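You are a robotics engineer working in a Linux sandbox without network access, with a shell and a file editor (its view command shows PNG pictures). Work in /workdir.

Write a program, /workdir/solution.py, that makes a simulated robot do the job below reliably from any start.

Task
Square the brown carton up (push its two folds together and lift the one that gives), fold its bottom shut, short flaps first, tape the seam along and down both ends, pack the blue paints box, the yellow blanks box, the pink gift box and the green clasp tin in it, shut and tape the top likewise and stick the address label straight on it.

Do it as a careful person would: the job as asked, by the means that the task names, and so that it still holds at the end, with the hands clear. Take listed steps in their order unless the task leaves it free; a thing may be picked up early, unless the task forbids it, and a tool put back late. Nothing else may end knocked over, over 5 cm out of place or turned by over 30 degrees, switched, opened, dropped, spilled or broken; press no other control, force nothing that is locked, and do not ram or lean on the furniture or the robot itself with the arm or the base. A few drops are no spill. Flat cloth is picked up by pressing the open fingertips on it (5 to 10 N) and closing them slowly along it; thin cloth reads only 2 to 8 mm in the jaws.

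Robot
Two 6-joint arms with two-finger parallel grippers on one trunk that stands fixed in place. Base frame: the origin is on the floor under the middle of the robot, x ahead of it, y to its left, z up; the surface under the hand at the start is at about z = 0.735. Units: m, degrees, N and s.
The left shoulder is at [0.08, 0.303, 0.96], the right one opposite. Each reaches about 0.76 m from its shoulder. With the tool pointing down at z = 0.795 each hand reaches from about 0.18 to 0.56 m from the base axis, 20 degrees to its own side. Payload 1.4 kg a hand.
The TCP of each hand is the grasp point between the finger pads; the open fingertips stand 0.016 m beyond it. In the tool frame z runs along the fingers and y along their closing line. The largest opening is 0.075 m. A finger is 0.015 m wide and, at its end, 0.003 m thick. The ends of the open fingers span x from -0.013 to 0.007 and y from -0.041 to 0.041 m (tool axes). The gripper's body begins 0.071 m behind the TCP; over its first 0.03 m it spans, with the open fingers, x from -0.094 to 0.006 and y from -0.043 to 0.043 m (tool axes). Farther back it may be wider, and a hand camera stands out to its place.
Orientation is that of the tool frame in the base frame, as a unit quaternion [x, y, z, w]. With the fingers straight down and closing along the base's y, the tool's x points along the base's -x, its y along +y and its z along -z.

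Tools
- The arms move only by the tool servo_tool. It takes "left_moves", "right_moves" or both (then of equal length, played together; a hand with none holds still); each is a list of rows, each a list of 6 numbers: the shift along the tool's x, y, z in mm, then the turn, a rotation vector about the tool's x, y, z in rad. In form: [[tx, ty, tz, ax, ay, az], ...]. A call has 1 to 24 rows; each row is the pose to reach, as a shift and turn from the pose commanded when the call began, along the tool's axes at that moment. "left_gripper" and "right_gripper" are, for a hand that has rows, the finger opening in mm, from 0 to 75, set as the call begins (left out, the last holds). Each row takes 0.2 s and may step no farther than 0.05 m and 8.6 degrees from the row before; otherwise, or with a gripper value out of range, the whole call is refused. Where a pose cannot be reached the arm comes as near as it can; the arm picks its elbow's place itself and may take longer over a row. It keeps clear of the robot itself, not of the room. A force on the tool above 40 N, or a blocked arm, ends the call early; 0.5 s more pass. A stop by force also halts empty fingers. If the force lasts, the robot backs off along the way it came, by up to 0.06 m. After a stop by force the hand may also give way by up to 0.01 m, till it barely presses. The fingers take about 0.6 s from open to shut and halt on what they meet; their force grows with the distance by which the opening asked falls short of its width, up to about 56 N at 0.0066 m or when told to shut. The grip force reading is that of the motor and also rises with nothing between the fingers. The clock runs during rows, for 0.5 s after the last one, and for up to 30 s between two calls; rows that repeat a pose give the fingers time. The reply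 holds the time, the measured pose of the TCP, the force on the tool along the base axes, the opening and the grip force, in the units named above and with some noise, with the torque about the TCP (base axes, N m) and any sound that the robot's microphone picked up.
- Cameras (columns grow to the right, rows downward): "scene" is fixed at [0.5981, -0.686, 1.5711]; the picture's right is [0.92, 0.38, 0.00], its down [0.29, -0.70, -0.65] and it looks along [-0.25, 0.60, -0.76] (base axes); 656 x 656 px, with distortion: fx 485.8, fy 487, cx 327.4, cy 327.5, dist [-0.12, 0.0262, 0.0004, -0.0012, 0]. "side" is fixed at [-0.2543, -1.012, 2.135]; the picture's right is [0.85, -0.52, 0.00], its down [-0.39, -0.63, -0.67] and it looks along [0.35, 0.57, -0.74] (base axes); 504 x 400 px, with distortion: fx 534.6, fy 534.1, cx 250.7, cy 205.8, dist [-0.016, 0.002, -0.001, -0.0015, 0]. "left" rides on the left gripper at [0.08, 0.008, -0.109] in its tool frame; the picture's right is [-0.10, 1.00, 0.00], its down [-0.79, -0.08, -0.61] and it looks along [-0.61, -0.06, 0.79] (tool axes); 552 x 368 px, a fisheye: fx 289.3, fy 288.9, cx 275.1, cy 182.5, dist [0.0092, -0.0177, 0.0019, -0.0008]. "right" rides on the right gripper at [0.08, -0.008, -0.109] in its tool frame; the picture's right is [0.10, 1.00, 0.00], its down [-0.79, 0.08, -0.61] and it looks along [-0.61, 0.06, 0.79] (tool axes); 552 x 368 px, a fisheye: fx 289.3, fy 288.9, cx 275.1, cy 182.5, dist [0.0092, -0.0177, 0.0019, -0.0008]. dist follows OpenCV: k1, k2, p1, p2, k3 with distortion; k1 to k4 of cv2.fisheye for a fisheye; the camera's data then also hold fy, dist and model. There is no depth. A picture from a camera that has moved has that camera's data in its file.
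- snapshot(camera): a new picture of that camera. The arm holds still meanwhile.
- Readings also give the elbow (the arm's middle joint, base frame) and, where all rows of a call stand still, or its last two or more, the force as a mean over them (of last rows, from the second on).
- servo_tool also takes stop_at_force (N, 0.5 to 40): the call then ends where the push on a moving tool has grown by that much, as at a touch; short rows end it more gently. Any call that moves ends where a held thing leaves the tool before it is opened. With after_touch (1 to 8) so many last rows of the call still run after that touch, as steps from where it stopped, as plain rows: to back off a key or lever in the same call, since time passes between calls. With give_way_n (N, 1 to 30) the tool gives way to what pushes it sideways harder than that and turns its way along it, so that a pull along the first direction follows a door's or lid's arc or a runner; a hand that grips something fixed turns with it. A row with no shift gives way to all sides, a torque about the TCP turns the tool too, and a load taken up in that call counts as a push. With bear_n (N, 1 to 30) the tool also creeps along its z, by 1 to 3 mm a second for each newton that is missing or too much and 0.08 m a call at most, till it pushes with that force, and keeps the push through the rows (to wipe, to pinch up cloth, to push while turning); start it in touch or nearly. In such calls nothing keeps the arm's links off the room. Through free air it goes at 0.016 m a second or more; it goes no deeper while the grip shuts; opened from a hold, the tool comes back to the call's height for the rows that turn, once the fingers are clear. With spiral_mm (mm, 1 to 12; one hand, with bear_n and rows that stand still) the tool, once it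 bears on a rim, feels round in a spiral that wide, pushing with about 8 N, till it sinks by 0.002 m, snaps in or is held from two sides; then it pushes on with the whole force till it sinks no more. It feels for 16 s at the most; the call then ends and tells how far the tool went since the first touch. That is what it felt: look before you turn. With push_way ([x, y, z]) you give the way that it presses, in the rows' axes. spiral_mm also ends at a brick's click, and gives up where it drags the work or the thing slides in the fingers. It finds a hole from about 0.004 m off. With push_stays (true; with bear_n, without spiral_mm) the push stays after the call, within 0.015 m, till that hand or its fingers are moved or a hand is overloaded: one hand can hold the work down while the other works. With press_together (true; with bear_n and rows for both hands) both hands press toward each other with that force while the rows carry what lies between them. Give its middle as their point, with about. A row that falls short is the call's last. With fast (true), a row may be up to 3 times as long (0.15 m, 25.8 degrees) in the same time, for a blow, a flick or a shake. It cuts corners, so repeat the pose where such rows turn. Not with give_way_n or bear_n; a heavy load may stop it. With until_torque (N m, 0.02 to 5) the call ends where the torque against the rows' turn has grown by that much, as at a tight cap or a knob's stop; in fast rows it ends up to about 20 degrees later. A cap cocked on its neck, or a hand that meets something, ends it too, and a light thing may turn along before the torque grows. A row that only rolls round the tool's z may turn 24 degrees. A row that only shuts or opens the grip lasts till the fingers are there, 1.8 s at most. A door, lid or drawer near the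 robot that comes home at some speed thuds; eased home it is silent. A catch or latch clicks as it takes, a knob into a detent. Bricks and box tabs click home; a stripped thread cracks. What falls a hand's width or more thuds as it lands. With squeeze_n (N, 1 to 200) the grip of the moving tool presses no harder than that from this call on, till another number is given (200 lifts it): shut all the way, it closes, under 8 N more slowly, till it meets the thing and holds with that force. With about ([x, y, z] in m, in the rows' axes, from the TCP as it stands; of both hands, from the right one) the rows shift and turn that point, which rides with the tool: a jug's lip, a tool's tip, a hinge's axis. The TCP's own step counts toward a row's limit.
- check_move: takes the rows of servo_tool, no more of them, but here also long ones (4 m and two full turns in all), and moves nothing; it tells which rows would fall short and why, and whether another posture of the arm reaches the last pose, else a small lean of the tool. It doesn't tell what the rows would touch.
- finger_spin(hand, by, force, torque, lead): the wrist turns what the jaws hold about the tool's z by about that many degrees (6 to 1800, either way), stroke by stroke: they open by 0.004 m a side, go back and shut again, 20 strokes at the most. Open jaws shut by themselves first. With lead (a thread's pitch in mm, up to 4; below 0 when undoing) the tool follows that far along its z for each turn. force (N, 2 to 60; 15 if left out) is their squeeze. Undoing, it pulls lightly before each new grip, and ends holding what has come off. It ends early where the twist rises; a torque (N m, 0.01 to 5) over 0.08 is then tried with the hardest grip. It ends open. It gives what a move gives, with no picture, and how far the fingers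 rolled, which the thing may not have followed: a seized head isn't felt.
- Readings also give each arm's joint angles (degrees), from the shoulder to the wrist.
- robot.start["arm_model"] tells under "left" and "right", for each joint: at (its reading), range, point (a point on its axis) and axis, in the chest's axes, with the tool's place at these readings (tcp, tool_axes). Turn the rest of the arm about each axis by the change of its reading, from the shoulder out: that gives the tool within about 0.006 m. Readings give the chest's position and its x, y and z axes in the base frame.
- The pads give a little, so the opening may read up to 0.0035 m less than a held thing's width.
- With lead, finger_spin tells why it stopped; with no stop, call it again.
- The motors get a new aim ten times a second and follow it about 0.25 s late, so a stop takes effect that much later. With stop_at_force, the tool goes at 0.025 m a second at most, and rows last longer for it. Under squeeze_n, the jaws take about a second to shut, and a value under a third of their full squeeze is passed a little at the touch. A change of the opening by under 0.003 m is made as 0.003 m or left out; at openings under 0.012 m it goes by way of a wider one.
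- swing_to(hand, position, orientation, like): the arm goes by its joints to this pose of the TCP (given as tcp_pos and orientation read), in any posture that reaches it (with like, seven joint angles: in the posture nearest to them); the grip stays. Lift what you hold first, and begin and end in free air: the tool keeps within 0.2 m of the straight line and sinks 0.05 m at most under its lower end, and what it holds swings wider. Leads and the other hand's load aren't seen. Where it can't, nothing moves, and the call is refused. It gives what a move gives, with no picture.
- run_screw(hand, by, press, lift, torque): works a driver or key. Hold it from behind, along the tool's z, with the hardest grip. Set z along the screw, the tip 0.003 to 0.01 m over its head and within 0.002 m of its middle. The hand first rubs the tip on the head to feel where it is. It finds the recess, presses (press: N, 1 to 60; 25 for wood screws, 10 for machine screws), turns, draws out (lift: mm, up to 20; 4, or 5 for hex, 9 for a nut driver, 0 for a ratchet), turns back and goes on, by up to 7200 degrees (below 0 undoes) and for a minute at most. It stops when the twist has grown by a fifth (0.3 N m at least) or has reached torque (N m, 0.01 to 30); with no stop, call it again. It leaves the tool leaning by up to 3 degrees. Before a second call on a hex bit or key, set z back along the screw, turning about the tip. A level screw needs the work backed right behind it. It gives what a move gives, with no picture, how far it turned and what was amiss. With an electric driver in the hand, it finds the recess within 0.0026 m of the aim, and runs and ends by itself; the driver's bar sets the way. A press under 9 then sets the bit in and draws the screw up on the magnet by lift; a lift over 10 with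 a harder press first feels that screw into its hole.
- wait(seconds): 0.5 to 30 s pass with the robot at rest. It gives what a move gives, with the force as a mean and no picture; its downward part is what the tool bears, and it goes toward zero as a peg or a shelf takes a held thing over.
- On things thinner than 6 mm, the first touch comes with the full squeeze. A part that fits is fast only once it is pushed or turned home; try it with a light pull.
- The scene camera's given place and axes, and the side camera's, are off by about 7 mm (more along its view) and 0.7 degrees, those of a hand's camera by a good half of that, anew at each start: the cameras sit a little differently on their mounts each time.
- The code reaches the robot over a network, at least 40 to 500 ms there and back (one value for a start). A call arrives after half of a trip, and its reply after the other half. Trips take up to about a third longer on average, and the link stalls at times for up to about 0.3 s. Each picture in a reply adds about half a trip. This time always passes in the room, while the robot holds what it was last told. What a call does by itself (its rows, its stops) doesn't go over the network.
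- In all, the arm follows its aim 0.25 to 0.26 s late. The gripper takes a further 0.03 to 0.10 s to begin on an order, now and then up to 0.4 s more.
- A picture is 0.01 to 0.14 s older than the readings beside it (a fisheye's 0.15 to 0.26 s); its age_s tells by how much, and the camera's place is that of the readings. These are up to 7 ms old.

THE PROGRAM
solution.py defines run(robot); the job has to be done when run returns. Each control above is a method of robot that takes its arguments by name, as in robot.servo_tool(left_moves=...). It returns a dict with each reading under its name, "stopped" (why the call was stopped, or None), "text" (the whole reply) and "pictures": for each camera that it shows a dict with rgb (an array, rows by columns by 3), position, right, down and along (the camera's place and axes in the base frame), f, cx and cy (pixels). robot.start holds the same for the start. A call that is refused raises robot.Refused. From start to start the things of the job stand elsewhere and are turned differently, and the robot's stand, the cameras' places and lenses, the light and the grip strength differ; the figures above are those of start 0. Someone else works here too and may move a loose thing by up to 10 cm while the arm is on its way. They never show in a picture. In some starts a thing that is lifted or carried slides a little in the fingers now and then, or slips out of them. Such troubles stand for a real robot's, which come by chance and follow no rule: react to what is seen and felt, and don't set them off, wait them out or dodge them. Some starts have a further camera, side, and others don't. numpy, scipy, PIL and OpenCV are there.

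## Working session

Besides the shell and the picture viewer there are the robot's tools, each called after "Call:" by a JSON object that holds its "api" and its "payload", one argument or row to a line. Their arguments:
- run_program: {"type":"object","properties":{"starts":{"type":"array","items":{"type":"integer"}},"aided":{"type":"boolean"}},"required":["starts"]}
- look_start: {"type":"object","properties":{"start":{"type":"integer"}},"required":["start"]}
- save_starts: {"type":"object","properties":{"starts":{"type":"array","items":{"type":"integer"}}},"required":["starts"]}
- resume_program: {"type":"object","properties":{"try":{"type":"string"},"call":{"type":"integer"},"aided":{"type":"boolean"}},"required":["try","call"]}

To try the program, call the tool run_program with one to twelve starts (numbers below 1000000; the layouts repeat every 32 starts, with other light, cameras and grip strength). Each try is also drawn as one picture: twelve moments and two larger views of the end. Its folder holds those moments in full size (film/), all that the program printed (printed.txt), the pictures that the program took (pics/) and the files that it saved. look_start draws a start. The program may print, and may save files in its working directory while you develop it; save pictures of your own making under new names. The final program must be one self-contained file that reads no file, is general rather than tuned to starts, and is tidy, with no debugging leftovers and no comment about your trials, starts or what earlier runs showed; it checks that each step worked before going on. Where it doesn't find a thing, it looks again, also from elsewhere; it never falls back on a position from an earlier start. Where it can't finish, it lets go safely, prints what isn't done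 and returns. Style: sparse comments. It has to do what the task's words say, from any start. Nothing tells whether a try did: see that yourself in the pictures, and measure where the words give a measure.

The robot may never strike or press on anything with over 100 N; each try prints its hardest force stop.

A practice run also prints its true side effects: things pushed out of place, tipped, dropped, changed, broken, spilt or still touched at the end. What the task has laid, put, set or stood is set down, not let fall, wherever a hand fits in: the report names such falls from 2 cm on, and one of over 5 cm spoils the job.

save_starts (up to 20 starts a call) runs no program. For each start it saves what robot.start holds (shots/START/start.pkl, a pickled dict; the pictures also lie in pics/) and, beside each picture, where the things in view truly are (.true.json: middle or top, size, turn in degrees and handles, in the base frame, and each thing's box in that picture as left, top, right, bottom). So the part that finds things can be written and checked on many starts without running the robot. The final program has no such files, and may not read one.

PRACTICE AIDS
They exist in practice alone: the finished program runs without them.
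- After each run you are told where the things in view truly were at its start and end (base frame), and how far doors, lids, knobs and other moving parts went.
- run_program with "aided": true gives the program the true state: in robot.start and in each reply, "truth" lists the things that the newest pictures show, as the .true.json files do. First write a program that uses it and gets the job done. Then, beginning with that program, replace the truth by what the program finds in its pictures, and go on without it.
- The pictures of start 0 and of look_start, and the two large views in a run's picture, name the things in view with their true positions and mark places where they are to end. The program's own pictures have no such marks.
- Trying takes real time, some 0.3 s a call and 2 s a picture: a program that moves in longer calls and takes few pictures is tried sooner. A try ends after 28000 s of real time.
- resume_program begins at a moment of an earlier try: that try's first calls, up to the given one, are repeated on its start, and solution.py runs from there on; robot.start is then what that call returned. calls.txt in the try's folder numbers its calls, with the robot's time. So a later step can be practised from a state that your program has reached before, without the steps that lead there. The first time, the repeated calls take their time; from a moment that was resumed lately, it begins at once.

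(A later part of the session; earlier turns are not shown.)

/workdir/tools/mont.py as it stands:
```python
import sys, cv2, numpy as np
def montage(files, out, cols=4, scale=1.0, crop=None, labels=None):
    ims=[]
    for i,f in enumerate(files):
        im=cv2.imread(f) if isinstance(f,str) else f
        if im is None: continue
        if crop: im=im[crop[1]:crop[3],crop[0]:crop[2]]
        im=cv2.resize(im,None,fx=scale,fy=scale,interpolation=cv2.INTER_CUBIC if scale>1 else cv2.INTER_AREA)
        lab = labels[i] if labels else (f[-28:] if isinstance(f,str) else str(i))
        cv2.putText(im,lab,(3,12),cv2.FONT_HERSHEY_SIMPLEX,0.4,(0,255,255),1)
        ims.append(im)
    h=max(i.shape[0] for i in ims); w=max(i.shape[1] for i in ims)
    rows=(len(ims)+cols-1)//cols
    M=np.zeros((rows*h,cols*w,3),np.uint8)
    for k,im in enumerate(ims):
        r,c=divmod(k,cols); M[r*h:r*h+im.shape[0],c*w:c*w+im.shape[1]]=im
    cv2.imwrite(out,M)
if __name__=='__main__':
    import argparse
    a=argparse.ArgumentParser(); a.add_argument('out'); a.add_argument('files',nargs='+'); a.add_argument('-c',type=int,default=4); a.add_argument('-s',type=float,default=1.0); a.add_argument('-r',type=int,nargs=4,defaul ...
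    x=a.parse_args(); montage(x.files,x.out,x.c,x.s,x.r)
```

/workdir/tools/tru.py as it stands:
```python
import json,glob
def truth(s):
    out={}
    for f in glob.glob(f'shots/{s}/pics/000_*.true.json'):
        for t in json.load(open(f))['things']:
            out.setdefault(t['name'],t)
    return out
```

View /workdir/v/b.png

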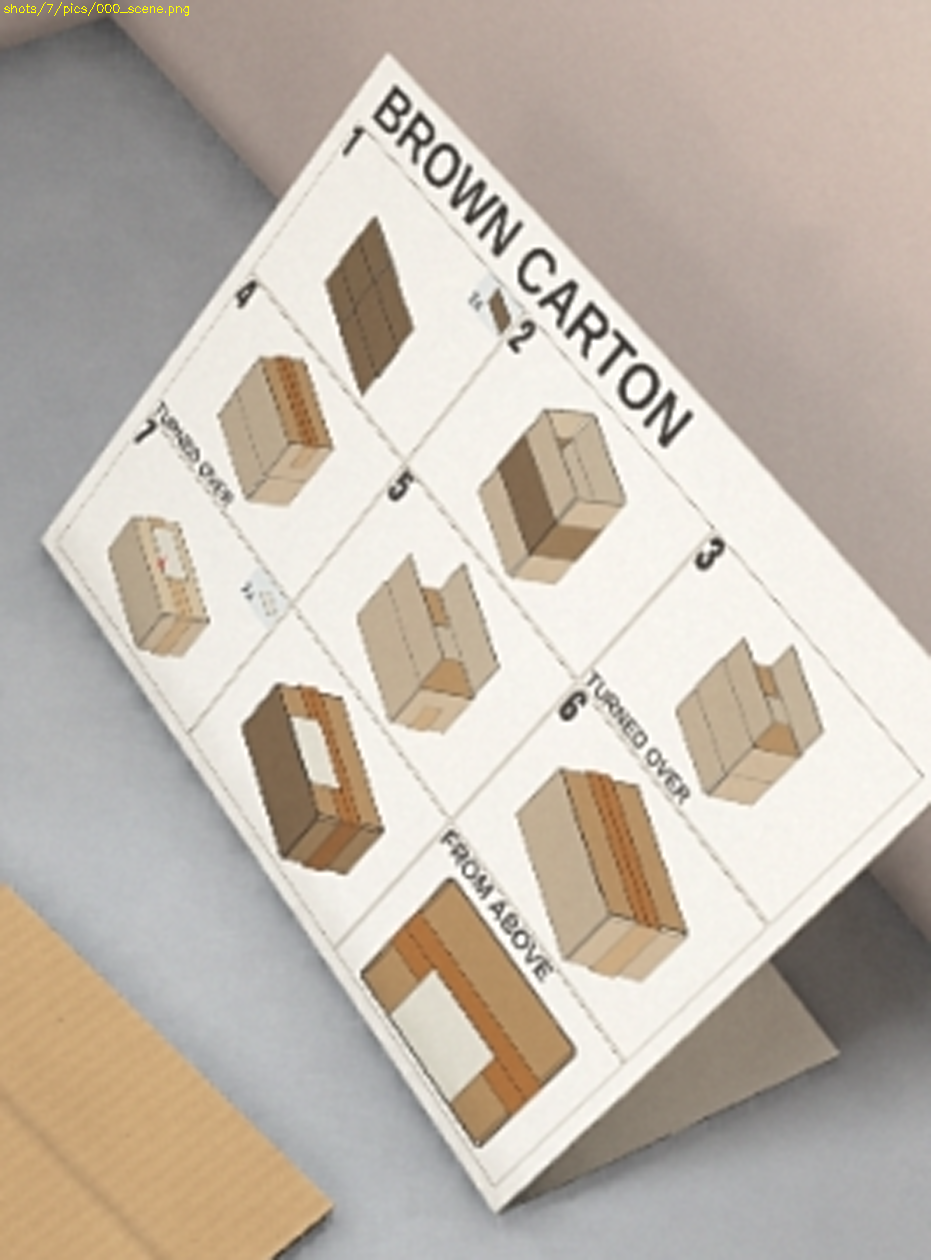

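```bash
cd /workdir; python3 -c "
import sys; sys.path.insert(0,'tools')
from tru import truth
import pickle, numpy as np
for s in range(32):
    t=truth(s); d=pickle.load(open(f'shots/{s}/start.pkl','rb'))
    f=lambda n:(t[n]['centre'],t[n]['yaw']) if n in t else None
    bw=t.get('brown carton back wall',{}); lw=t.get('brown carton left wall',{})
    print(s,'C',f('brown carton'),bw.get('centre'),bw.get('axis'),bw.get('now'),'L',f('address label'),'tin',f('green clasp tin') and f('green clasp tin')[0][:2], 'side' in d['pictures'], [k for k in t if 'carton' not in k and k not in ('blue paints box','yellow blanks box','pink gift box','green clasp tin','address label')])
for s in range(32):
    t=truth(s); d=pickle.load(open(f'shots/{s}/start.pkl','rb'))
    f=lambda n:(t[n]['centre'][:2],t[n]['yaw']) if n in t else None
    print(s,f('blue paints box'),f('yellow blanks box'),f('pink gift box'),d['pictures']['scene']['position'].round(2),d['left_tcp_pos'],d['right_tcp_pos'])
print({(n,tuple(x['size'])) for s in range(32) for n,x in truth(s).items() if 'size' in x})
"
```

```text
0 C ([0.474, 0.15, 0.737], -104.0) [0.439, 0.004, 0.746] [-0.97, 0.23, 0.0] 178.0 L ([0.608, 0.312, 0.81], -91.0) tin [0.354, -0.424] True []
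1 C None [0.468, 0.043, 0.746] [-0.98, -0.17, 0.0] 178.0 L ([0.67, 0.406, 0.81], -90.0) tin [0.568, -0.356] True []
2 C ([0.438, 0.128, 0.737], -79.0) [0.466, -0.019, 0.746] [-0.98, -0.19, 0.0] 178.0 L ([0.596, 0.354, 0.81], -83.0) tin [0.333, -0.434] True []
3 C None [0.455, -0.117, 0.746] [-1.0, 0.06, 0.0] 178.0 L ([0.614, 0.196, 0.81], -88.0) tin [0.376, -0.575] True []
4 C None [0.5, 0.005, 0.746] [-0.97, 0.25, 0.0] 178.0 L ([0.785, 0.4, 0.81], -82.0) tin [0.454, -0.358] True []
5 C ([0.39, -0.026, 0.737], -63.0) [0.459, -0.159, 0.746] [-0.89, -0.46, 0.0] 178.0 L ([0.533, 0.211, 0.81], -83.0) tin [0.338, -0.509] True ['label feeder']
6 C None [0.551, 0.08, 0.746] [-0.99, -0.12, 0.0] 178.0 L ([0.62, 0.466, 0.81], -98.0) tin [0.581, -0.476] True []
7 C ([0.48, 0.179, 0.737], -78.0) None None None L ([0.586, 0.451, 0.81], -67.0) tin [0.366, -0.316] True ['red tape gun', 'label feeder']
8 C None [0.473, -0.176, 0.746] [-1.0, 0.0, 0.0] 178.0 L ([0.608, 0.234, 0.81], -90.0) tin [0.457, -0.54] True []
9 C ([0.409, 0.13, 0.737], -98.0) [0.389, -0.019, 0.746] [-0.99, 0.13, 0.0] 178.0 L ([0.606, 0.353, 0.81], -89.0) tin [0.296, -0.416] True []
10 C ([0.423, 0.124, 0.737], -90.0) [0.423, -0.026, 0.746] [-1.0, 0.0, 0.0] 178.0 L ([0.558, 0.384, 0.81], -90.0) tin [0.391, -0.422] True ['red tape gun']
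11 C ([0.295, 0.013, 0.737], -86.0) [0.305, -0.137, 0.746] [-1.0, -0.06, 0.0] 178.0 L ([0.591, 0.169, 0.81], -78.0) tin [0.435, -0.545] True []
12 C None [0.351, 0.036, 0.746] [-0.32, 0.95, 0.0] 178.0 L ([0.508, 0.384, 0.81], -90.0) tin [0.343, -0.373] True ['red tape gun', 'label feeder']
13 C ([0.423, 0.124, 0.737], -90.0) [0.423, -0.026, 0.746] [-1.0, 0.0, 0.0] 178.0 L ([0.558, 0.384, 0.81], -90.0) tin [0.291, -0.452] True ['label feeder']
14 C None [0.424, -0.073, 0.746] [-0.99, 0.17, 0.0] 178.0 L ([0.628, 0.213, 0.81], -99.0) tin [0.337, -0.492] True []
15 C None [0.491, 0.069, 0.746] [-1.0, -0.08, 0.0] 178.0 L ([0.564, 0.503, 0.81], -117.0) tin [0.407, -0.383] True ['label feeder']
16 C None [0.373, -0.103, 0.746] [-1.0, -0.06, 0.0] 178.0 L ([0.575, 0.291, 0.81], -92.0) tin [0.487, -0.498] True []
17 C None [0.523, -0.076, 0.746] [-1.0, 0.0, 0.0] 178.0 L ([0.658, 0.334, 0.81], -90.0) tin [0.365, -0.429] True []
18 C None [0.484, -0.167, 0.746] [-0.99, 0.12, 0.0] 178.0 L ([0.709, 0.227, 0.81], -88.0) tin [0.443, -0.55] True []
19 C None [0.399, -0.234, 0.746] [-1.0, -0.02, 0.0] 178.0 L ([0.606, 0.191, 0.81], -112.0) tin [0.453, -0.568] True []
20 C ([0.423, 0.074, 0.737], -90.0) [0.423, -0.076, 0.746] [-1.0, 0.0, 0.0] 178.0 L ([0.558, 0.334, 0.81], -90.0) tin [0.284, -0.467] True []
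21 C None [0.495, -0.192, 0.746] [-1.0, -0.03, 0.0] 178.0 L ([0.615, 0.158, 0.81], -111.0) tin [0.468, -0.59] True []
22 C ([0.473, 0.074, 0.737], -90.0) None None None L ([0.608, 0.334, 0.81], -90.0) tin [0.326, -0.423] True ['red tape gun', 'label feeder']
23 C ([0.423, 0.124, 0.737], -90.0) [0.423, -0.026, 0.746] [-1.0, 0.0, 0.0] 178.0 L ([0.558, 0.384, 0.81], -90.0) tin [0.317, -0.45] True []
24 C ([0.325, 0.142, 0.737], -62.0) [0.394, 0.009, 0.746] [-0.89, -0.46, 0.0] 178.0 L ([0.544, 0.443, 0.81], -96.0) tin [0.35, -0.384] True []
25 C None None None None L ([0.508, 0.384, 0.81], -90.0) tin [0.348, -0.435] True ['red tape gun']
26 C None [0.402, -0.01, 0.746] [-0.98, 0.17, 0.0] 178.0 L ([0.556, 0.391, 0.81], -94.0) tin [0.389, -0.404] True []
27 C ([0.37, 0.062, 0.737], 6.0) [0.519, 0.078, 0.746] [0.11, -0.99, 0.0] 178.0 L ([0.552, 0.443, 0.81], -85.0) tin [0.355, -0.374] True ['red tape gun']
28 C ([0.374, 0.016, 0.737], -90.0) None None None L ([0.563, 0.319, 0.81], -57.0) tin [0.412, -0.435] True ['label feeder', 'red tape gun']
29 C ([0.362, 0.148, 0.737], -81.0) [0.387, 0.0, 0.746] [-0.99, -0.16, 0.0] 178.0 L ([0.597, 0.421, 0.81], -86.0) tin [0.444, -0.286] True []
30 C None [0.523, -0.026, 0.746] [-1.0, 0.0, 0.0] 178.0 L ([0.658, 0.384, 0.81], -90.0) tin [0.381, -0.377] True []
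31 C ([0.441, 0.065, 0.737], -93.0) [0.433, -0.085, 0.746] [-1.0, 0.05, 0.0] 178.0 L ([0.632, 0.264, 0.81], -63.0) tin [0.545, -0.489] True []
0 ([0.33, 0.334], -118.0) ([0.432, 0.437], 83.0) ([0.34, 0.551], -115.0) [ 0.6  -0.69  1.57] [0.3358, 0.356, 0.9476] [0.2714, 0.0007, 0.9492]
1 ([0.641, 0.57], 47.0) ([0.499, 0.399], 92.0) ([0.501, 0.567], -93.0) [-0.01 -0.95  1.56] [0.1635, 0.5334, 1.0282] [0.2689, 0.0237, 0.9727]
2 ([0.477, 0.289], 2.0) ([0.351, 0.314], 33.0) ([0.495, 0.42], 23.0) [ 0.58 -0.55  1.71] [0.3062, 0.2517, 0.9736] [0.2694, -0.0069, 0.9495]
3 ([0.326, 0.419], 119.0) ([0.305, 0.178], -114.0) ([0.395, 0.256], 97.0) [ 0.09 -0.89  1.42] [0.2906, 0.1675, 1.0106] [0.2681, -0.0541, 0.9474]
4 ([0.546, 0.534], -44.0) ([0.641, 0.384], 77.0) ([0.77, 0.195], -148.0) [ 0.28 -0.46  1.71] [0.2395, 0.5959, 0.9485] [0.2692, -0.0032, 0.975]
5 ([0.416, 0.391], -98.0) ([0.274, 0.345], -63.0) ([0.387, 0.171], 169.0) [-0.02 -0.78  1.45] [0.3274, 0.223, 1.0074] [0.2625, -0.0757, 0.9928]
6 ([0.506, 0.427], 167.0) ([0.409, 0.4], -86.0) ([0.446, 0.547], 120.0) [ 0.36 -0.69  1.61] [0.1659, 0.5335, 0.9449] [0.2701, 0.0046, 0.9691]
7 ([0.351, 0.621], -109.0) ([0.312, 0.498], -115.0) ([0.322, 0.356], -93.0) [ 0.21 -0.38  1.74] [0.3372, 0.4016, 0.9485] [0.3149, -0.3467, 0.9453]
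8 ([0.361, 0.397], 129.0) ([0.347, 0.146], 126.0) ([0.492, 0.169], 15.0) [ 0.13 -0.75  1.55] [0.3103, 0.1207, 0.9972] [0.3088, -0.1213, 0.986]
9 ([0.411, 0.397], 154.0) ([0.3, 0.392], -117.0) ([0.281, 0.281], 51.0) [ 0.81 -0.66  1.45] [0.354, 0.3131, 0.9477] [0.2703, -0.0194, 0.9486]
10 ([0.332, 0.482], -51.0) ([0.291, 0.311], 64.0) ([0.424, 0.381], 3.0) [ 0.8  -0.45  1.7 ] [0.2806, 0.3649, 0.9462] [0.2686, -0.0133, 0.9494]
11 ([0.349, 0.197], -11.0) ([0.243, 0.219], 103.0) ([0.292, 0.339], 42.0) [ 0.26 -0.79  1.55] [0.3388, 0.2032, 0.948] [0.2697, -0.0485, 0.9489]
12 ([0.294, 0.519], 116.0) ([0.398, 0.447], -150.0) ([0.239, 0.329], -172.0) [ 0.51 -0.71  1.5 ] [0.3252, 0.3363, 0.9847] [0.3102, -0.3681, 0.9448]
13 ([0.303, 0.412], -15.0) ([0.374, 0.301], 98.0) ([0.462, 0.449], 175.0) [ 0.66 -0.66  1.64] [0.3591, 0.3959, 0.9483] [0.27, -0.0183, 0.9495]
14 ([0.406, 0.406], -120.0) ([0.299, 0.365], -73.0) ([0.38, 0.259], 30.0) [ 0.16 -0.78  1.55] [0.2806, 0.1854, 1.0068] [0.2716, -0.0314, 0.9793]
15 ([0.721, 0.328], -168.0) ([0.428, 0.571], 84.0) ([0.444, 0.447], -104.0) [ 0.28 -0.63  1.69] [0.2897, 0.3912, 0.976] [0.2682, 0.0189, 0.9499]
16 ([0.46, 0.274], 89.0) ([0.323, 0.31], -98.0) ([0.571, 0.095], -61.0) [ 0.13 -0.99  1.78] [0.2972, 0.1559, 1.0089] [0.2702, -0.0473, 0.9475]
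17 ([0.576, 0.463], -114.0) ([0.426, 0.234], -75.0) ([0.566, 0.358], -81.0) [ 0.18 -0.69  1.59] [0.3321, 0.2152, 0.9491] [0.2668, -0.0416, 0.9493]
18 ([0.6, 0.363], -25.0) ([0.484, 0.146], -179.0) ([0.581, 0.173], -119.0) [ 0.4  -0.85  1.61] [0.2962, 0.1596, 1.0098] [0.2506, -0.1076, 1.0195]
19 ([0.502, 0.366], 122.0) ([0.38, 0.278], 81.0) ([0.353, 0.1], 123.0) [ 0.78 -0.64  1.64] [0.2586, 0.0848, 1.0029] [0.3007, -0.1424, 1.0068]
20 ([0.391, 0.431], -175.0) ([0.277, 0.3], -70.0) ([0.484, 0.238], -96.0) [-0.14 -1.49  1.75] [0.3096, 0.2425, 0.9483] [0.2703, -0.0226, 0.9488]
21 ([0.427, 0.341], 150.0) ([0.357, 0.15], -142.0) ([0.465, 0.144], 167.0) [ 0.85 -0.75  1.59] [0.31, 0.1203, 1.0013] [0.3552, -0.1704, 0.9484]
22 ([0.409, 0.487], -75.0) ([0.362, 0.227], -163.0) ([0.481, 0.277], -109.0) [-0.   -0.5   1.68] [0.3389, 0.2534, 0.9479] [0.378, -0.4424, 0.9481]
23 ([0.436, 0.464], -56.0) ([0.332, 0.394], -49.0) ([0.406, 0.295], -15.0) [-0.02 -1.09  1.6 ] [0.2839, 0.2777, 0.9474] [0.2678, 0.0282, 0.9501]
24 ([0.364, 0.427], 12.0) ([0.266, 0.319], -20.0) ([0.344, 0.573], -10.0) [ 0.1  -1.06  1.56] [0.2664, 0.2933, 1.0023] [0.2689, 0.0234, 0.9502]
25 ([0.272, 0.525], -126.0) ([0.268, 0.36], -15.0) ([0.391, 0.501], 113.0) [ 0.1  -0.55  1.68] [0.1754, 0.5263, 1.0182] [0.3099, -0.3687, 0.9778]
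26 ([0.368, 0.474], -3.0) ([0.394, 0.348], 116.0) ([0.612, 0.247], -141.0) [ 0.81 -1.04  2.19] [0.1805, 0.5225, 0.9451] [0.2697, -0.0075, 0.9495]
27 ([0.414, 0.364], 145.0) ([0.597, 0.316], 127.0) ([0.306, 0.433], 164.0) [ 0.75 -0.47  1.67] [0.325, 0.3274, 1.0043] [0.2699, -0.034, 0.9486]
28 ([0.326, 0.43], -22.0) ([0.269, 0.294], 138.0) ([0.398, 0.299], 50.0) [ 0.81 -0.59  1.57] [0.3325, 0.2721, 0.9476] [0.373, -0.4473, 0.9503]
29 ([0.48, 0.351], -178.0) ([0.367, 0.346], 71.0) ([0.398, 0.466], -83.0) [0.85 0.57 1.54] [0.2802, 0.3806, 0.9478] [0.2664, 0.0333, 0.9496]
30 ([0.433, 0.54], 33.0) ([0.371, 0.41], -96.0) ([0.556, 0.347], -17.0) [ 0.25 -0.54  1.7 ] [0.1841, 0.523, 0.991] [0.2687, 0.0169, 0.9497]
31 ([0.388, 0.258], -109.0) ([0.531, 0.464], 144.0) ([0.515, 0.289], 53.0) [ 0.36 -0.85  1.46] [0.2204, 0.5079, 0.986] [0.3237, -0.0796, 0.9486]
{('pink gift box', (0.07, 0.05, 0.028)), ('brown carton', (0.22, 0.101, 0.004)), ('label feeder', (0.12, 0.118, 0.075)), ('red tape gun', (0.307, 0.125, 0.058)), ('blue paints box', (0.095, 0.045, 0.038)), ('green clasp tin', (0.047, 0.047, 0.034)), ('yellow blanks box', (0.085, 0.05, 0.034)), ('brown carton inside', (0.208, 0.138)), ('address label', (0.076, 0.114, 0.0))}
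```

```bash
cd /workdir; python3 tools/mont.py v/a.png $(for i in $(seq 12 31); do echo shots/$i/pics/000_scene.png; done) -c 5 -s 0.6
python3 -c "
import sys; sys.path.insert(0,'tools')
from tru import truth
for s in (7,12,27,28):
    t=truth(s)
    for k in ('red tape gun','label feeder','address label','brown carton inside'): print(s,t.get(k))
t=truth(10)
for k,v in t.items(): print({a:b for a,b in v.items() if a!='box'})
"
```

```text
7 {'name': 'red tape gun', 'centre': [0.497, -0.167, 0.764], 'size': [0.307, 0.125, 0.058], 'yaw': 2.0, 'tilt': 0, 'foot_top_z': [0.735, 0.793], 'handles': [[0.404, -0.189, 0.764]], 'box': [197, 267, 321, 359]}
7 {'name': 'label feeder', 'centre': [0.61, 0.461, 0.772], 'size': [0.12, 0.118, 0.075], 'yaw': -67.0, 'tilt': 0, 'foot_top_z': [0.735, 0.81], 'box': [383, 143, 430, 188]}
7 {'name': 'address label', 'centre': [0.586, 0.451, 0.81], 'size': [0.076, 0.114, 0.0], 'yaw': -67.0, 'tilt': 0, 'foot_top_z': [0.809, 0.811], 'box': [377, 145, 419, 163]}
7 {'name': 'brown carton inside', 'top': [0.437, 0.17, 0.813], 'size': [0.208, 0.138], 'yaw': -78.0}
12 {'name': 'red tape gun', 'centre': [0.396, -0.252, 0.764], 'size': [0.307, 0.125, 0.058], 'yaw': 2.0, 'tilt': 0, 'foot_top_z': [0.735, 0.793], 'handles': [[0.304, -0.273, 0.764]], 'box': [324, 247, 421, 349]}
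12 {'name': 'label feeder', 'centre': [0.534, 0.384, 0.772], 'size': [0.12, 0.118, 0.075], 'yaw': -90.0, 'tilt': 0, 'foot_top_z': [0.735, 0.81], 'box': [169, 49, 228, 118]}
12 {'name': 'address label', 'centre': [0.508, 0.384, 0.81], 'size': [0.076, 0.114, 0.0], 'yaw': -90.0, 'tilt': 0, 'foot_top_z': [0.809, 0.811], 'box': [173, 61, 214, 109]}
12 {'name': 'brown carton inside', 'top': [0.479, 0.126, 0.813], 'size': [0.208, 0.138], 'yaw': -162.0}
27 {'name': 'red tape gun', 'centre': [0.44, -0.252, 0.764], 'size': [0.307, 0.125, 0.058], 'yaw': 1.0, 'tilt': 0, 'foot_top_z': [0.735, 0.793], 'handles': [[0.347, -0.271, 0.764]], 'box': [222, 233, 408, 302]}
27 None
27 {'name': 'address label', 'centre': [0.552, 0.443, 0.81], 'size': [0.076, 0.114, 0.0], 'yaw': -85.0, 'tilt': 0, 'foot_top_z': [0.809, 0.811], 'box': [257, 64, 304, 80]}
27 {'name': 'brown carton inside', 'top': [0.375, 0.018, 0.813], 'size': [0.208, 0.138], 'yaw': 6.0}
28 {'name': 'red tape gun', 'centre': [0.517, -0.238, 0.764], 'size': [0.307, 0.125, 0.058], 'yaw': 5.0, 'tilt': 0, 'foot_top_z': [0.735, 0.793], 'handles': [[0.425, -0.263, 0.764]], 'box': [273, 217, 326, 261]}
28 {'name': 'label feeder', 'centre': [0.585, 0.334, 0.772], 'size': [0.12, 0.118, 0.075], 'yaw': -57.0, 'tilt': 0, 'foot_top_z': [0.735, 0.81], 'box': [207, 101, 246, 140]}
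28 {'name': 'address label', 'centre': [0.563, 0.319, 0.81], 'size': [0.076, 0.114, 0.0], 'yaw': -57.0, 'tilt': 0, 'foot_top_z': [0.809, 0.811], 'box': [209, 106, 238, 130]}
28 {'name': 'brown carton inside', 'top': [0.329, 0.016, 0.813], 'size': [0.208, 0.138], 'yaw': -90.0}
{'name': 'brown carton', 'centre': [0.423, 0.124, 0.737], 'size': [0.22, 0.101, 0.004], 'yaw': -90.0, 'tilt': 0, 'foot_top_z': [0.735, 0.738]}
{'name': 'blue paints box', 'centre': [0.332, 0.482, 0.754], 'size': [0.095, 0.045, 0.038], 'yaw': -51.0, 'tilt': 0, 'foot_top_z': [0.735, 0.773]}
{'name': 'brown carton inside', 'top': [0.378, 0.124, 0.813], 'size': [0.208, 0.138], 'yaw': -90.0}
{'name': 'yellow blanks box', 'centre': [0.291, 0.311, 0.752], 'size': [0.085, 0.05, 0.034], 'yaw': 64.0, 'tilt': 0, 'foot_top_z': [0.735, 0.769]}
{'name': 'pink gift box', 'centre': [0.424, 0.381, 0.749], 'size': [0.07, 0.05, 0.028], 'yaw': 3.0, 'tilt': 0, 'foot_top_z': [0.735, 0.763]}
{'name': 'green clasp tin', 'centre': [0.391, -0.422, 0.752], 'size': [0.047, 0.047, 0.034], 'yaw': -113.0, 'tilt': 0, 'foot_top_z': [0.735, 0.769]}
{'name': 'address label', 'centre': [0.558, 0.384, 0.81], 'size': [0.076, 0.114, 0.0], 'yaw': -90.0, 'tilt': 0, 'foot_top_z': [0.809, 0.811]}
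{'name': 'brown carton back bottom flap', 'centre': [0.334, -0.026, 0.746], 'handles': [[0.304, -0.062, 0.746]], 'moves': 'turns', 'axis': [0.0, -1.0, 0.0], 'pivot': [0.372, -0.026, 0.746], 'now': 0.0, 'shut_open': [90.0, 0.0]}
{'name': 'brown carton back wall', 'centre': [0.423, -0.026, 0.746], 'moves': 'turns', 'axis': [-1.0, 0.0, 0.0], 'pivot': [0.423, -0.136, 0.744], 'now': 178.0, 'shut_open': [90.0, 0.0]}
{'name': 'brown carton right wall', 'centre': [0.423, -0.061, 0.739], 'moves': 'turns', 'axis': [-1.0, 0.0, 0.0], 'pivot': [0.423, 0.014, 0.738], 'now': 2.0, 'shut_open': [90.0, 0.0]}
{'name': 'brown carton front bottom flap', 'centre': [0.334, 0.124, 0.737], 'handles': [[0.304, 0.16, 0.737]], 'moves': 'turns', 'axis': [0.0, 1.0, 0.0], 'pivot': [0.372, 0.124, 0.737], 'now': 0.0, 'shut_open': [90.0, 0.0]}
{'name': 'brown carton left bottom flap', 'centre': [0.338, 0.159, 0.743], 'handles': [[0.308, 0.135, 0.744]], 'moves': 'turns', 'axis': [0.0, -1.0, 0.03], 'pivot': [0.376, 0.159, 0.743], 'now': 0.0, 'shut_open': [90.0, 0.0]}
{'name': 'brown carton back top flap', 'centre': [0.512, -0.026, 0.746], 'handles': [[0.542, -0.026, 0.746]], 'moves': 'turns', 'axis': [0.0, 1.0, 0.0], 'pivot': [0.474, -0.026, 0.746], 'now': 0.0, 'shut_open': [90.0, 0.0]}
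{'name': 'brown carton left wall', 'centre': [0.423, 0.159, 0.743], 'moves': 'turns', 'axis': [-1.0, 0.0, 0.0], 'pivot': [0.423, 0.084, 0.744], 'now': 2.0, 'shut_open': [90.0, 0.0]}
{'name': 'red tape gun', 'centre': [0.446, -0.252, 0.764], 'size': [0.307, 0.125, 0.058], 'yaw': 2.0, 'tilt': 0, 'foot_top_z': [0.735, 0.793], 'handles': [[0.354, -0.273, 0.764]]}
{'name': 'brown carton front top flap', 'centre': [0.512, 0.124, 0.737], 'handles': [[0.542, 0.124, 0.737]], 'moves': 'turns', 'axis': [0.0, -1.0, 0.0], 'pivot': [0.474, 0.124, 0.737], 'now': 0.0, 'shut_open': [90.0, 0.0]}
```

View /workdir/v/a.png

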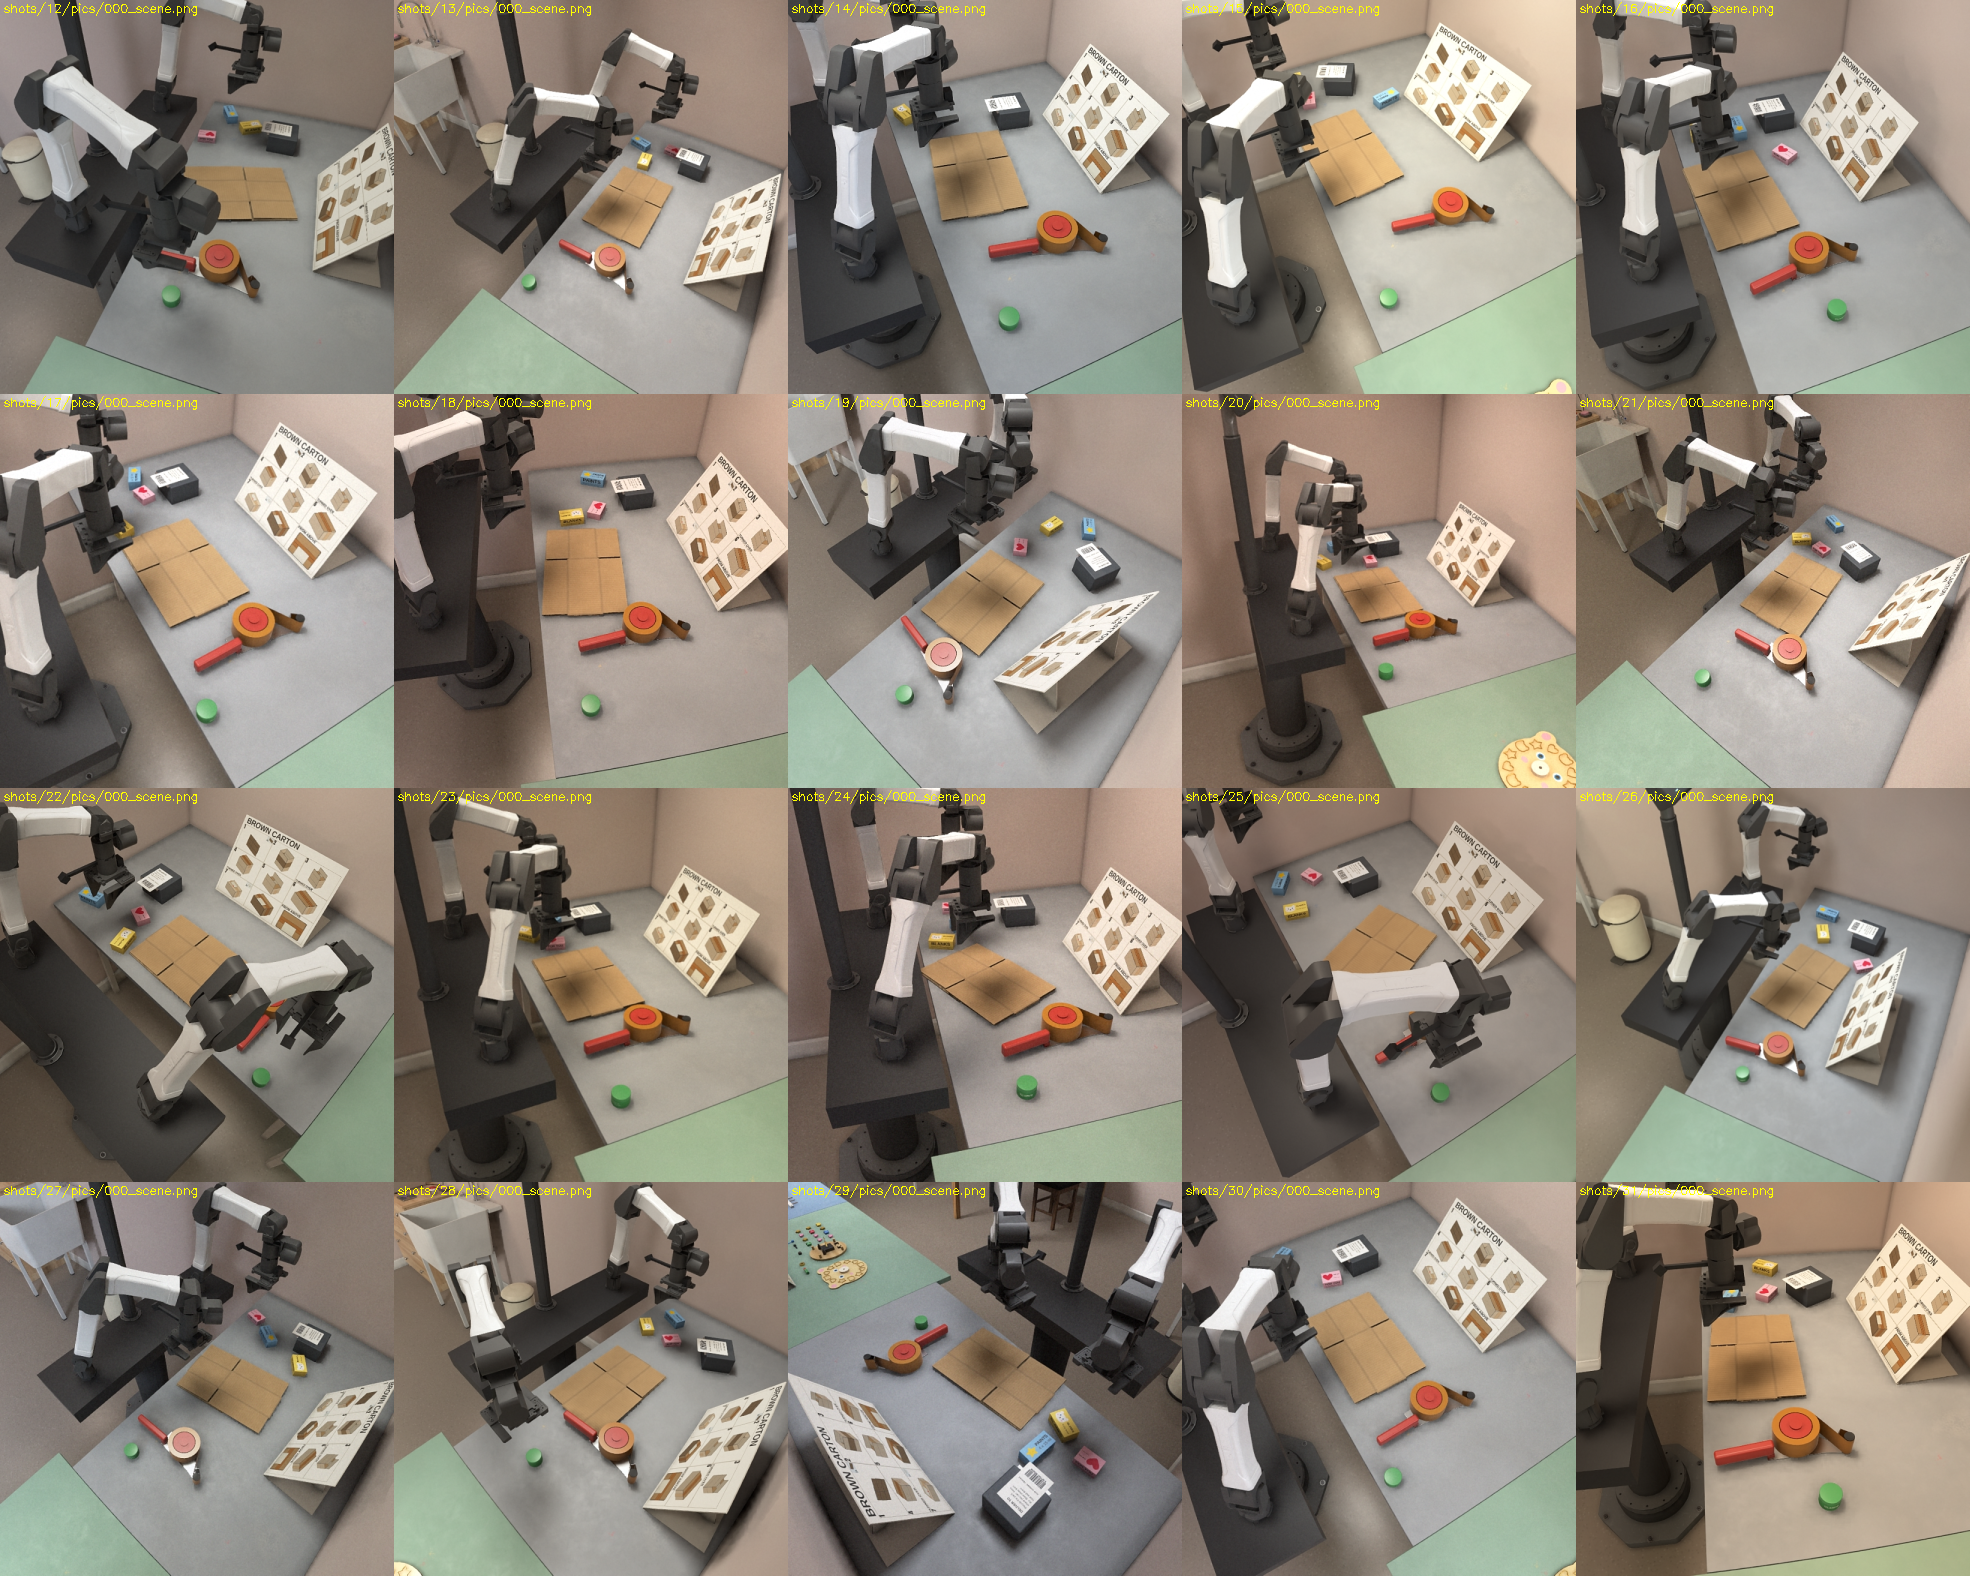

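```bash
cd /workdir; cat > solution.py <<'E'
import numpy as np, os, sys, time, pickle
from scipy.spatial.transform import Rotation as Rot

def pose(r,h): return np.array(r[h+'_tcp_pos']), Rot.from_quat(r[h+'_orientation']).as_matrix()
def down(yaw=0,pitch=0):
    return Rot.from_euler('z',yaw,degrees=True).as_matrix()@Rot.from_euler('y',-pitch,degrees=True).as_matrix()@np.diag([-1.,1,-1])
def run(robot):
    print(os.getcwd(), os.listdir('.'), sys.path, os.path.exists('/workdir/tools'))
    print([a for a in dir(robot) if not a.startswith('_')])
    cmd={h:pose(robot.start,h) for h in ('left','right')}
    def go(h,p,R,**k):
        p0,R0=cmd[h]; d=R0.T@(np.array(p)-p0); w=Rot.from_matrix(R0.T@R).as_rotvec()
        n=int(max(np.linalg.norm(d)/0.035,np.linalg.norm(w)/0.13))+1
        rows=[list(np.r_[d*1000,w]*(i+1)/n) for i in range(n)]
        t=time.time()
        c=robot.check_move(**{h+'_moves':rows}); print('check',c['text'])
        r=robot.servo_tool(**{h+'_moves':rows},**k); cmd[h]=(np.array(p),R)
        print(r.keys(), list(r['pictures']), time.time()-t); print(r['text'])
        q,Q=pose(r,h); print('err',(q-p)*1000,np.degrees(Rot.from_matrix(Q@R.T).as_rotvec()))
        return r
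    r=go('right',[0.45,-0.25,0.90],down(0,0))
    s=robot.snapshot(camera='right'); print(s['text'], s.keys())
    r=go('right',[0.58,-0.25,0.85],down(0,-20))
    s=robot.snapshot(camera='right')
    r=go('right',[0.55,-0.22,0.85],down(60,0))
    s=robot.snapshot(camera='right')
    r=go('right',[0.55,-0.28,0.85],down(-60,0))
    s=robot.snapshot(camera='right')
    r=go('right',[0.38,-0.27,0.85],down(0,0))
    s=robot.snapshot(camera='right')
    r=go('left',[0.45,0.38,0.88],down(0,20))
    s=robot.snapshot(camera='left')
    r=robot.swing_to(hand='left',position=[0.35,0.35,0.95],orientation=list(Rot.from_matrix(down(-90,60)).as_quat())); print(r['text'])
    s=robot.snapshot(camera='scene')
    print(robot.wait(seconds=1)['text'])
E
```

```text
(no output)
```

Call:
{"api": "run_program", "payload": {
  "starts": [10],
  "aided": true
}}

```text
start 10: the program crashed; ended at 18 s after 19 calls; force stops 0; side effects: none; picture: runs/003_start10/film.png
truly, at the start (base frame, m): brown carton middle [0.423, 0.124, 0.737], turned -90.0 degrees; blue paints box middle [0.332, 0.482, 0.754], turned -51.0 degrees; brown carton inside top [0.378, 0.124, 0.813], turned -90.0 degrees; yellow blanks box middle [0.291, 0.311, 0.752], turned 64.0 degrees; pink gift box middle [0.424, 0.381, 0.749], turned 3.0 degrees; green clasp tin middle [0.391, -0.422, 0.752], turned -113.0 degrees; address label middle [0.558, 0.384, 0.81], turned -90.0 degrees; brown carton back bottom flap middle [0.334, -0.026, 0.746], turned to 0.0 degrees (shut 90.0, open 0.0); brown carton back wall middle [0.423, -0.026, 0.746], turned to 178.0 degrees (shut 90.0, open 0.0); brown carton right wall middle [0.423, -0.061, 0.739], turned to 2.0 degrees (shut 90.0, open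 0.0); brown carton front bottom flap middle [0.334, 0.124, 0.737], turned to 0.0 degrees (shut 90.0, open 0.0); brown carton left bottom flap middle [0.338, 0.159, 0.743], turned to 0.0 degrees (shut 90.0, open 0.0); brown carton back top flap middle [0.512, -0.026, 0.746], turned to 0.0 degrees (shut 90.0, open 0.0); brown carton left wall middle [0.423, 0.159, 0.743], turned to 2.0 degrees (shut 90.0, open 0.0); red tape gun middle [0.446, -0.252, 0.764], turned 2.0 degrees; brown carton front top flap middle [0.512, 0.124, 0.737], turned to 0.0 degrees (shut 90.0, open 0.0)
truly, at the end (base frame, m): brown carton middle [0.423, 0.124, 0.737], turned -90.0 degrees; blue paints box middle [0.332, 0.482, 0.754], turned -51.0 degrees; brown carton inside top [0.378, 0.124, 0.813], turned -90.0 degrees; yellow blanks box middle [0.291, 0.311, 0.752], turned 64.0 degrees; pink gift box middle [0.424, 0.381, 0.749], turned 3.0 degrees; green clasp tin middle [0.391, -0.422, 0.752], turned -113.0 degrees; address label middle [0.558, 0.384, 0.81], turned -90.0 degrees; label feeder middle [0.584, 0.384, 0.772], turned -90.0 degrees; red tape gun middle [0.446, -0.252, 0.764], turned 2.0 degrees; brown carton right bottom flap middle [0.338, -0.061, 0.739], turned to -0.0 degrees (shut 90.0, open 0.0); brown carton back bottom flap middle [0.334, -0.026, 0.746], turned to 0.0 degrees (shut 90.0, open 0.0); brown carton right wall middle [0.423, -0.061, 0.739], turned to 2.0 degrees (shut 90.0, open 0.0); brown carton left wall middle [0.423, 0.159, 0.743], turned to 2.0 degrees (shut 90.0, open 0.0); brown carton left top flap middle [0.508, 0.159, 0.743], turned to 0.0 degrees (shut 90.0, open 0.0); brown carton left bottom flap middle [0.338, 0.159, 0.743], turned to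 0.0 degrees (shut 90.0, open 0.0); brown carton back wall middle [0.423, -0.026, 0.746], turned to 178.0 degrees (shut 90.0, open 0.0)
truly, parts that move: brown carton back bottom flap turns from 90 (shut) to 0 (open) degrees: 0 at the start, 0 to 0 on the way, 0 at the end; brown carton back wall turns from 90 (shut) to 0 (open) degrees: 178 at the start, 178 to 178 on the way, 178 at the end; brown carton right wall turns from 90 (shut) to 0 (open) degrees: 2 at the start, 2 to 2 on the way, 2 at the end; brown carton front bottom flap turns from 90 (shut) to 0 (open) degrees: 0 at the start, 0 to 0 on the way, 0 at the end; brown carton left bottom flap turns from 90 (shut) to 0 (open) degrees: 0 at the start, 0 to 0 on the way, 0 at the end; brown carton back top flap turns from 90 (shut) to 0 (open) degrees: 0 at the start, 0 to 0 on the way, 0 at the end; brown carton left wall turns from 90 (shut) to 0 (open) degrees: 2 at the start, 2 to 2 on the way, 2 at the end; brown carton front top flap turns from 90 (shut) to 0 (open) degrees: 0 at the start, 0 to 0 on the way, 0 at the end
 0.8354]
right_orientation: [0.019, 0.994, 0.008, 0.107]
right_ft_force: [2.7, -0.4, -0.2]
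right_moment: [0.05, 0.07, -0.05]
right_grip_width: 0.0751
right_grasp_force: 0.1
right_joint angles: [6.4, -0.4, 0.0, 139.1, 29.0, 90.7, 8.6]
right_elbow: [0.078, -0.2978, 1.2241]
right joints allow a turn about the tool's z of: [120.0, -130.0]
chest position: [-0.0001, 0.0001, 0.96]
chest axes: [[1.0, 0.0, 0.0], [0.0, 1.0, 0.0], [0.0, 0.0, 1.0]]
err [-88.2   0.5 -14.6] [  0.91859795 -12.2862476   -2.18167014]
check every row is in reach
dict_keys(['stopped', 'text', 'clock', 'left_tcp_pos', 'left_orientation', 'left_ft_force', 'left_moment', 'left_grip_width', 'left_grasp_force', 'left_joint angles', 'left_elbow', 'right_tcp_pos', 'right_orientation', 'right_ft_force', 'right_moment', 'right_grip_width', 'right_grasp_force', 'right_joint angles', 'right_elbow', "left joints allow a turn about the tool's z of", 'chest position', 'chest axes', 'truth', 'pictures']) [] 1.3911094665527344
clock: 17.1
left_tcp_pos: [0.4371, 0.3837, 0.8793]
left_orientation: [0.005, 0.988, 0.004, 0.156]
left_ft_force: [-4.4, -0.3, -0.6]
left_moment: [0.05, 0.1, -0.04]
left_grip_width: 0.0751
left_grasp_force: 0.0
left_joint angles: [-12.6, 21.4, 0.0, 101.8, 39.1, 86.5, -12.6]
left_elbow: [0.1741, 0.3249, 1.2061]
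right_tcp_pos: [0.2941, -0.2699, 0.8351]
right_orientation: [0.009, 0.994, 0.008, 0.112]
right_ft_force: [3.0, 0.1, -0.2]
right_moment: [0.01, 0.05, -0.02]
right_grip_width: 0.0751
right_grasp_force: 0.0
right_joint angles: [6.5, -0.4, 0.0, 139.1, 28.3, 90.7, 7.4]
right_elbow: [0.078, -0.2978, 1.2241]
left joints allow a turn about the tool's z of: [110.0, -130.0]
chest position: [-0.0001, 0.0001, 0.96]
chest axes: [[1.0, 0.0, 0.0], [0.0, 1.0, 0.0], [0.0, 0.0, 1.0]]
err [-12.9   3.7  -0.7] [ 0.55078552  2.0547187  -0.48456189]
Traceback (most recent call last):
  File "solution.py", line 33, in run
    r=robot.swing_to(hand='left',position=[0.35,0.35,0.95],orientation=list(Rot.from_matrix(down(-90,60)).as_quat())); print(r['text'])
Refused: it found no way there; nothing moved
```

```bash
cd /workdir; ls runs/003_start10 runs/003_start10/*/; cat runs/003_start10/calls.txt | cut -c1-200; grep -v -E "^left_(ft|mom|grip|grasp|elb)|^chest|^right_(grasp|grip|elb|mom)|dict_keys" runs/003_start10/printed.txt | cut -c1-400 | head -90
```

```text
runs/003_start10:
calls.txt
film
film.png
pics
printed.txt
solution.py

runs/003_start10/film/:
00_0s.png
01_0s.png
02_7s.png
03_7s.png
04_7s.png
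05_12s.png
06_12s.png
07_17s.png
08_17s.png
09_17s.png
10_18s.png
11_18s.png

runs/003_start10/pics/:
000_left.json
000_left.png
000_right.json
000_right.png
000_scene.json
000_scene.png
000_side.json
000_side.png
003_right.json
003_right.png
006_right.json
006_right.png
010_right.json
010_right.png
013_right.json
013_right.png
017_right.json
017_right.png
020_left.json
020_left.png
1 0.1 s check_move
2 2.6 s servo_tool
3 2.8 s snapshot
4 3.1 s check_move
5 4.2 s servo_tool
6 4.4 s snapshot
7 4.7 s check_move
8 7.2 s servo_tool
9 7.4 s snapshot
10 7.6 s check_move
11 11.7 s servo_tool
12 11.9 s snapshot
13 12.2 s check_move
14 14.7 s servo_tool
15 14.8 s snapshot
16 15.1 s check_move
17 17.1 s servo_tool
18 17.3 s snapshot
['Refused', 'start']
check every row is in reach
clock: 2.6
left_tcp_pos: [0.2806, 0.3648, 0.9461]
left_orientation: [0.011, 1.0, -0.004, 0.0]
left_joint angles: [-13.8, 0.8, 0.0, 111.5, 67.9, 89.6, -15.1]
right_tcp_pos: [0.4502, -0.2485, 0.9016]
right_orientation: [0.011, 1.0, 0.001, 0.011]
right_ft_force: [-6.0, -1.6, -1.7]
right_joint angles: [6.7, 37.6, 0.0, 72.2, 69.0, 90.1, 8.0]
right joints allow a turn about the tool's z of: [110.0, -130.0]
err [0.2 1.5 1.6] [ 0.11458228 -1.26040506 -1.26040506]
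check right hand would fall short: row 2, 3, 4 (row 2: joint 4 at its end (1 is at the shoulder); short by 0.028 m and 4.0 degrees; no clear posture reaches the last pose from here)
clock: 4.2
left_tcp_pos: [0.2806, 0.3648, 0.9461]
left_orientation: [0.011, 1.0, -0.004, 0.0]
left_joint angles: [-13.8, 0.8, 0.0, 111.5, 67.9, 89.6, -15.1]
right_tcp_pos: [0.5129, -0.2456, 0.8811]
right_orientation: [0.004, 1.0, 0.002, 0.008]
right_ft_force: [-10.9, -0.9, -3.2]
right_joint angles: [6.2, 58.2, 0.0, 40.3, 80.5, 90.0, 6.6]
right hand out of reach, approached as far as the arm can: row 2 (row 2: joint 4 at its end (1 is at the shoulder); short by 0.029 m and 4.0 degrees)
right joints allow a turn about the tool's z of: [110.0, -120.0]
err [-67.1   4.4  31.1] [  0.14691567 -20.91657286  -0.49391903]
check every row is in reach
clock: 7.2
left_tcp_pos: [0.2806, 0.3648, 0.9461]
left_orientation: [0.011, 1.0, -0.004, 0.0]
left_joint angles: [-13.8, 0.8, 0.0, 111.5, 67.9, 89.6, -15.1]
right_tcp_pos: [0.4525, -0.2218, 0.8682]
right_orientation: [-0.481, 0.871, -0.048, 0.083]
right_ft_force: [5.1, 2.1, 0.0]
right_joint angles: [16.9, 29.2, 0.0, 93.5, 46.8, 93.5, -41.3]
right joints allow a turn about the tool's z of: [170.0, -70.0]
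err [-97.5  -1.8  18.2] [-7.94784876e-03 -1.10090640e+01 -2.17491699e+00]
check every row is in reach
clock: 11.7
left_tcp_pos: [0.2806, 0.3648, 0.9461]
left_orientation: [0.011, 1.0, -0.004, 0.0]
left_joint angles: [-13.8, 0.8, 0.0, 111.5, 67.9, 89.6, -15.1]
right_tcp_pos: [0.4551, -0.2817, 0.868]
right_orientation: [0.479, 0.871, 0.045, 0.096]
right_ft_force: [4.6, -0.3, -0.2]
right_joint angles: [-2.5, 25.3, 0.0, 99.5, 43.1, 90.2, 55.0]
right joints allow a turn about the tool's z of: [60.0, -180.0]
err [-94.9  -1.7  18. ] [ -1.03700597 -12.13306327   2.37448517]
check every row is in reach
clock: 14.7
left_tcp_pos: [0.2806, 0.3648, 0.9461]
left_orientation: [0.011, 1.0, -0.004, 0.0]
left_joint angles: [-13.8, 0.8, 0.0, 111.5, 67.9, 89.6, -15.1]
right_tcp_pos: [0.2918, -0.2695, 0.8354]
right_orientation: [0.019, 0.994, 0.008, 0.107]
right_ft_force: [2.7, -0.4, -0.2]
right_joint angles: [6.4, -0.4, 0.0, 139.1, 29.0, 90.7, 8.6]
right joints allow a turn about the tool's z of: [120.0, -130.0]
err [-88.2   0.5 -14.6] [  0.91859795 -12.2862476   -2.18167014]
check every row is in reach
clock: 17.1
left_tcp_pos: [0.4371, 0.3837, 0.8793]
left_orientation: [0.005, 0.988, 0.004, 0.156]
left_joint angles: [-12.6, 21.4, 0.0, 101.8, 39.1, 86.5, -12.6]
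right_tcp_pos: [0.2941, -0.2699, 0.8351]
right_orientation: [0.009, 0.994, 0.008, 0.112]
right_ft_force: [3.0, 0.1, -0.2]
right_joint angles: [6.5, -0.4, 0.0, 139.1, 28.3, 90.7, 7.4]
left joints allow a turn about the tool's z of: [110.0, -130.0]
err [-12.9   3.7  -0.7] [ 0.55078552  2.0547187  -0.48456189]
Traceback (most recent call last):
  File "solution.py", line 33, in run
    r=robot.swing_to(hand='left',position=[0.35,0.35,0.95],orientation=list(Rot.from_matrix(down(-90,60)).as_quat())); print(r['text'])
Refused: it found no way there; nothing moved
```

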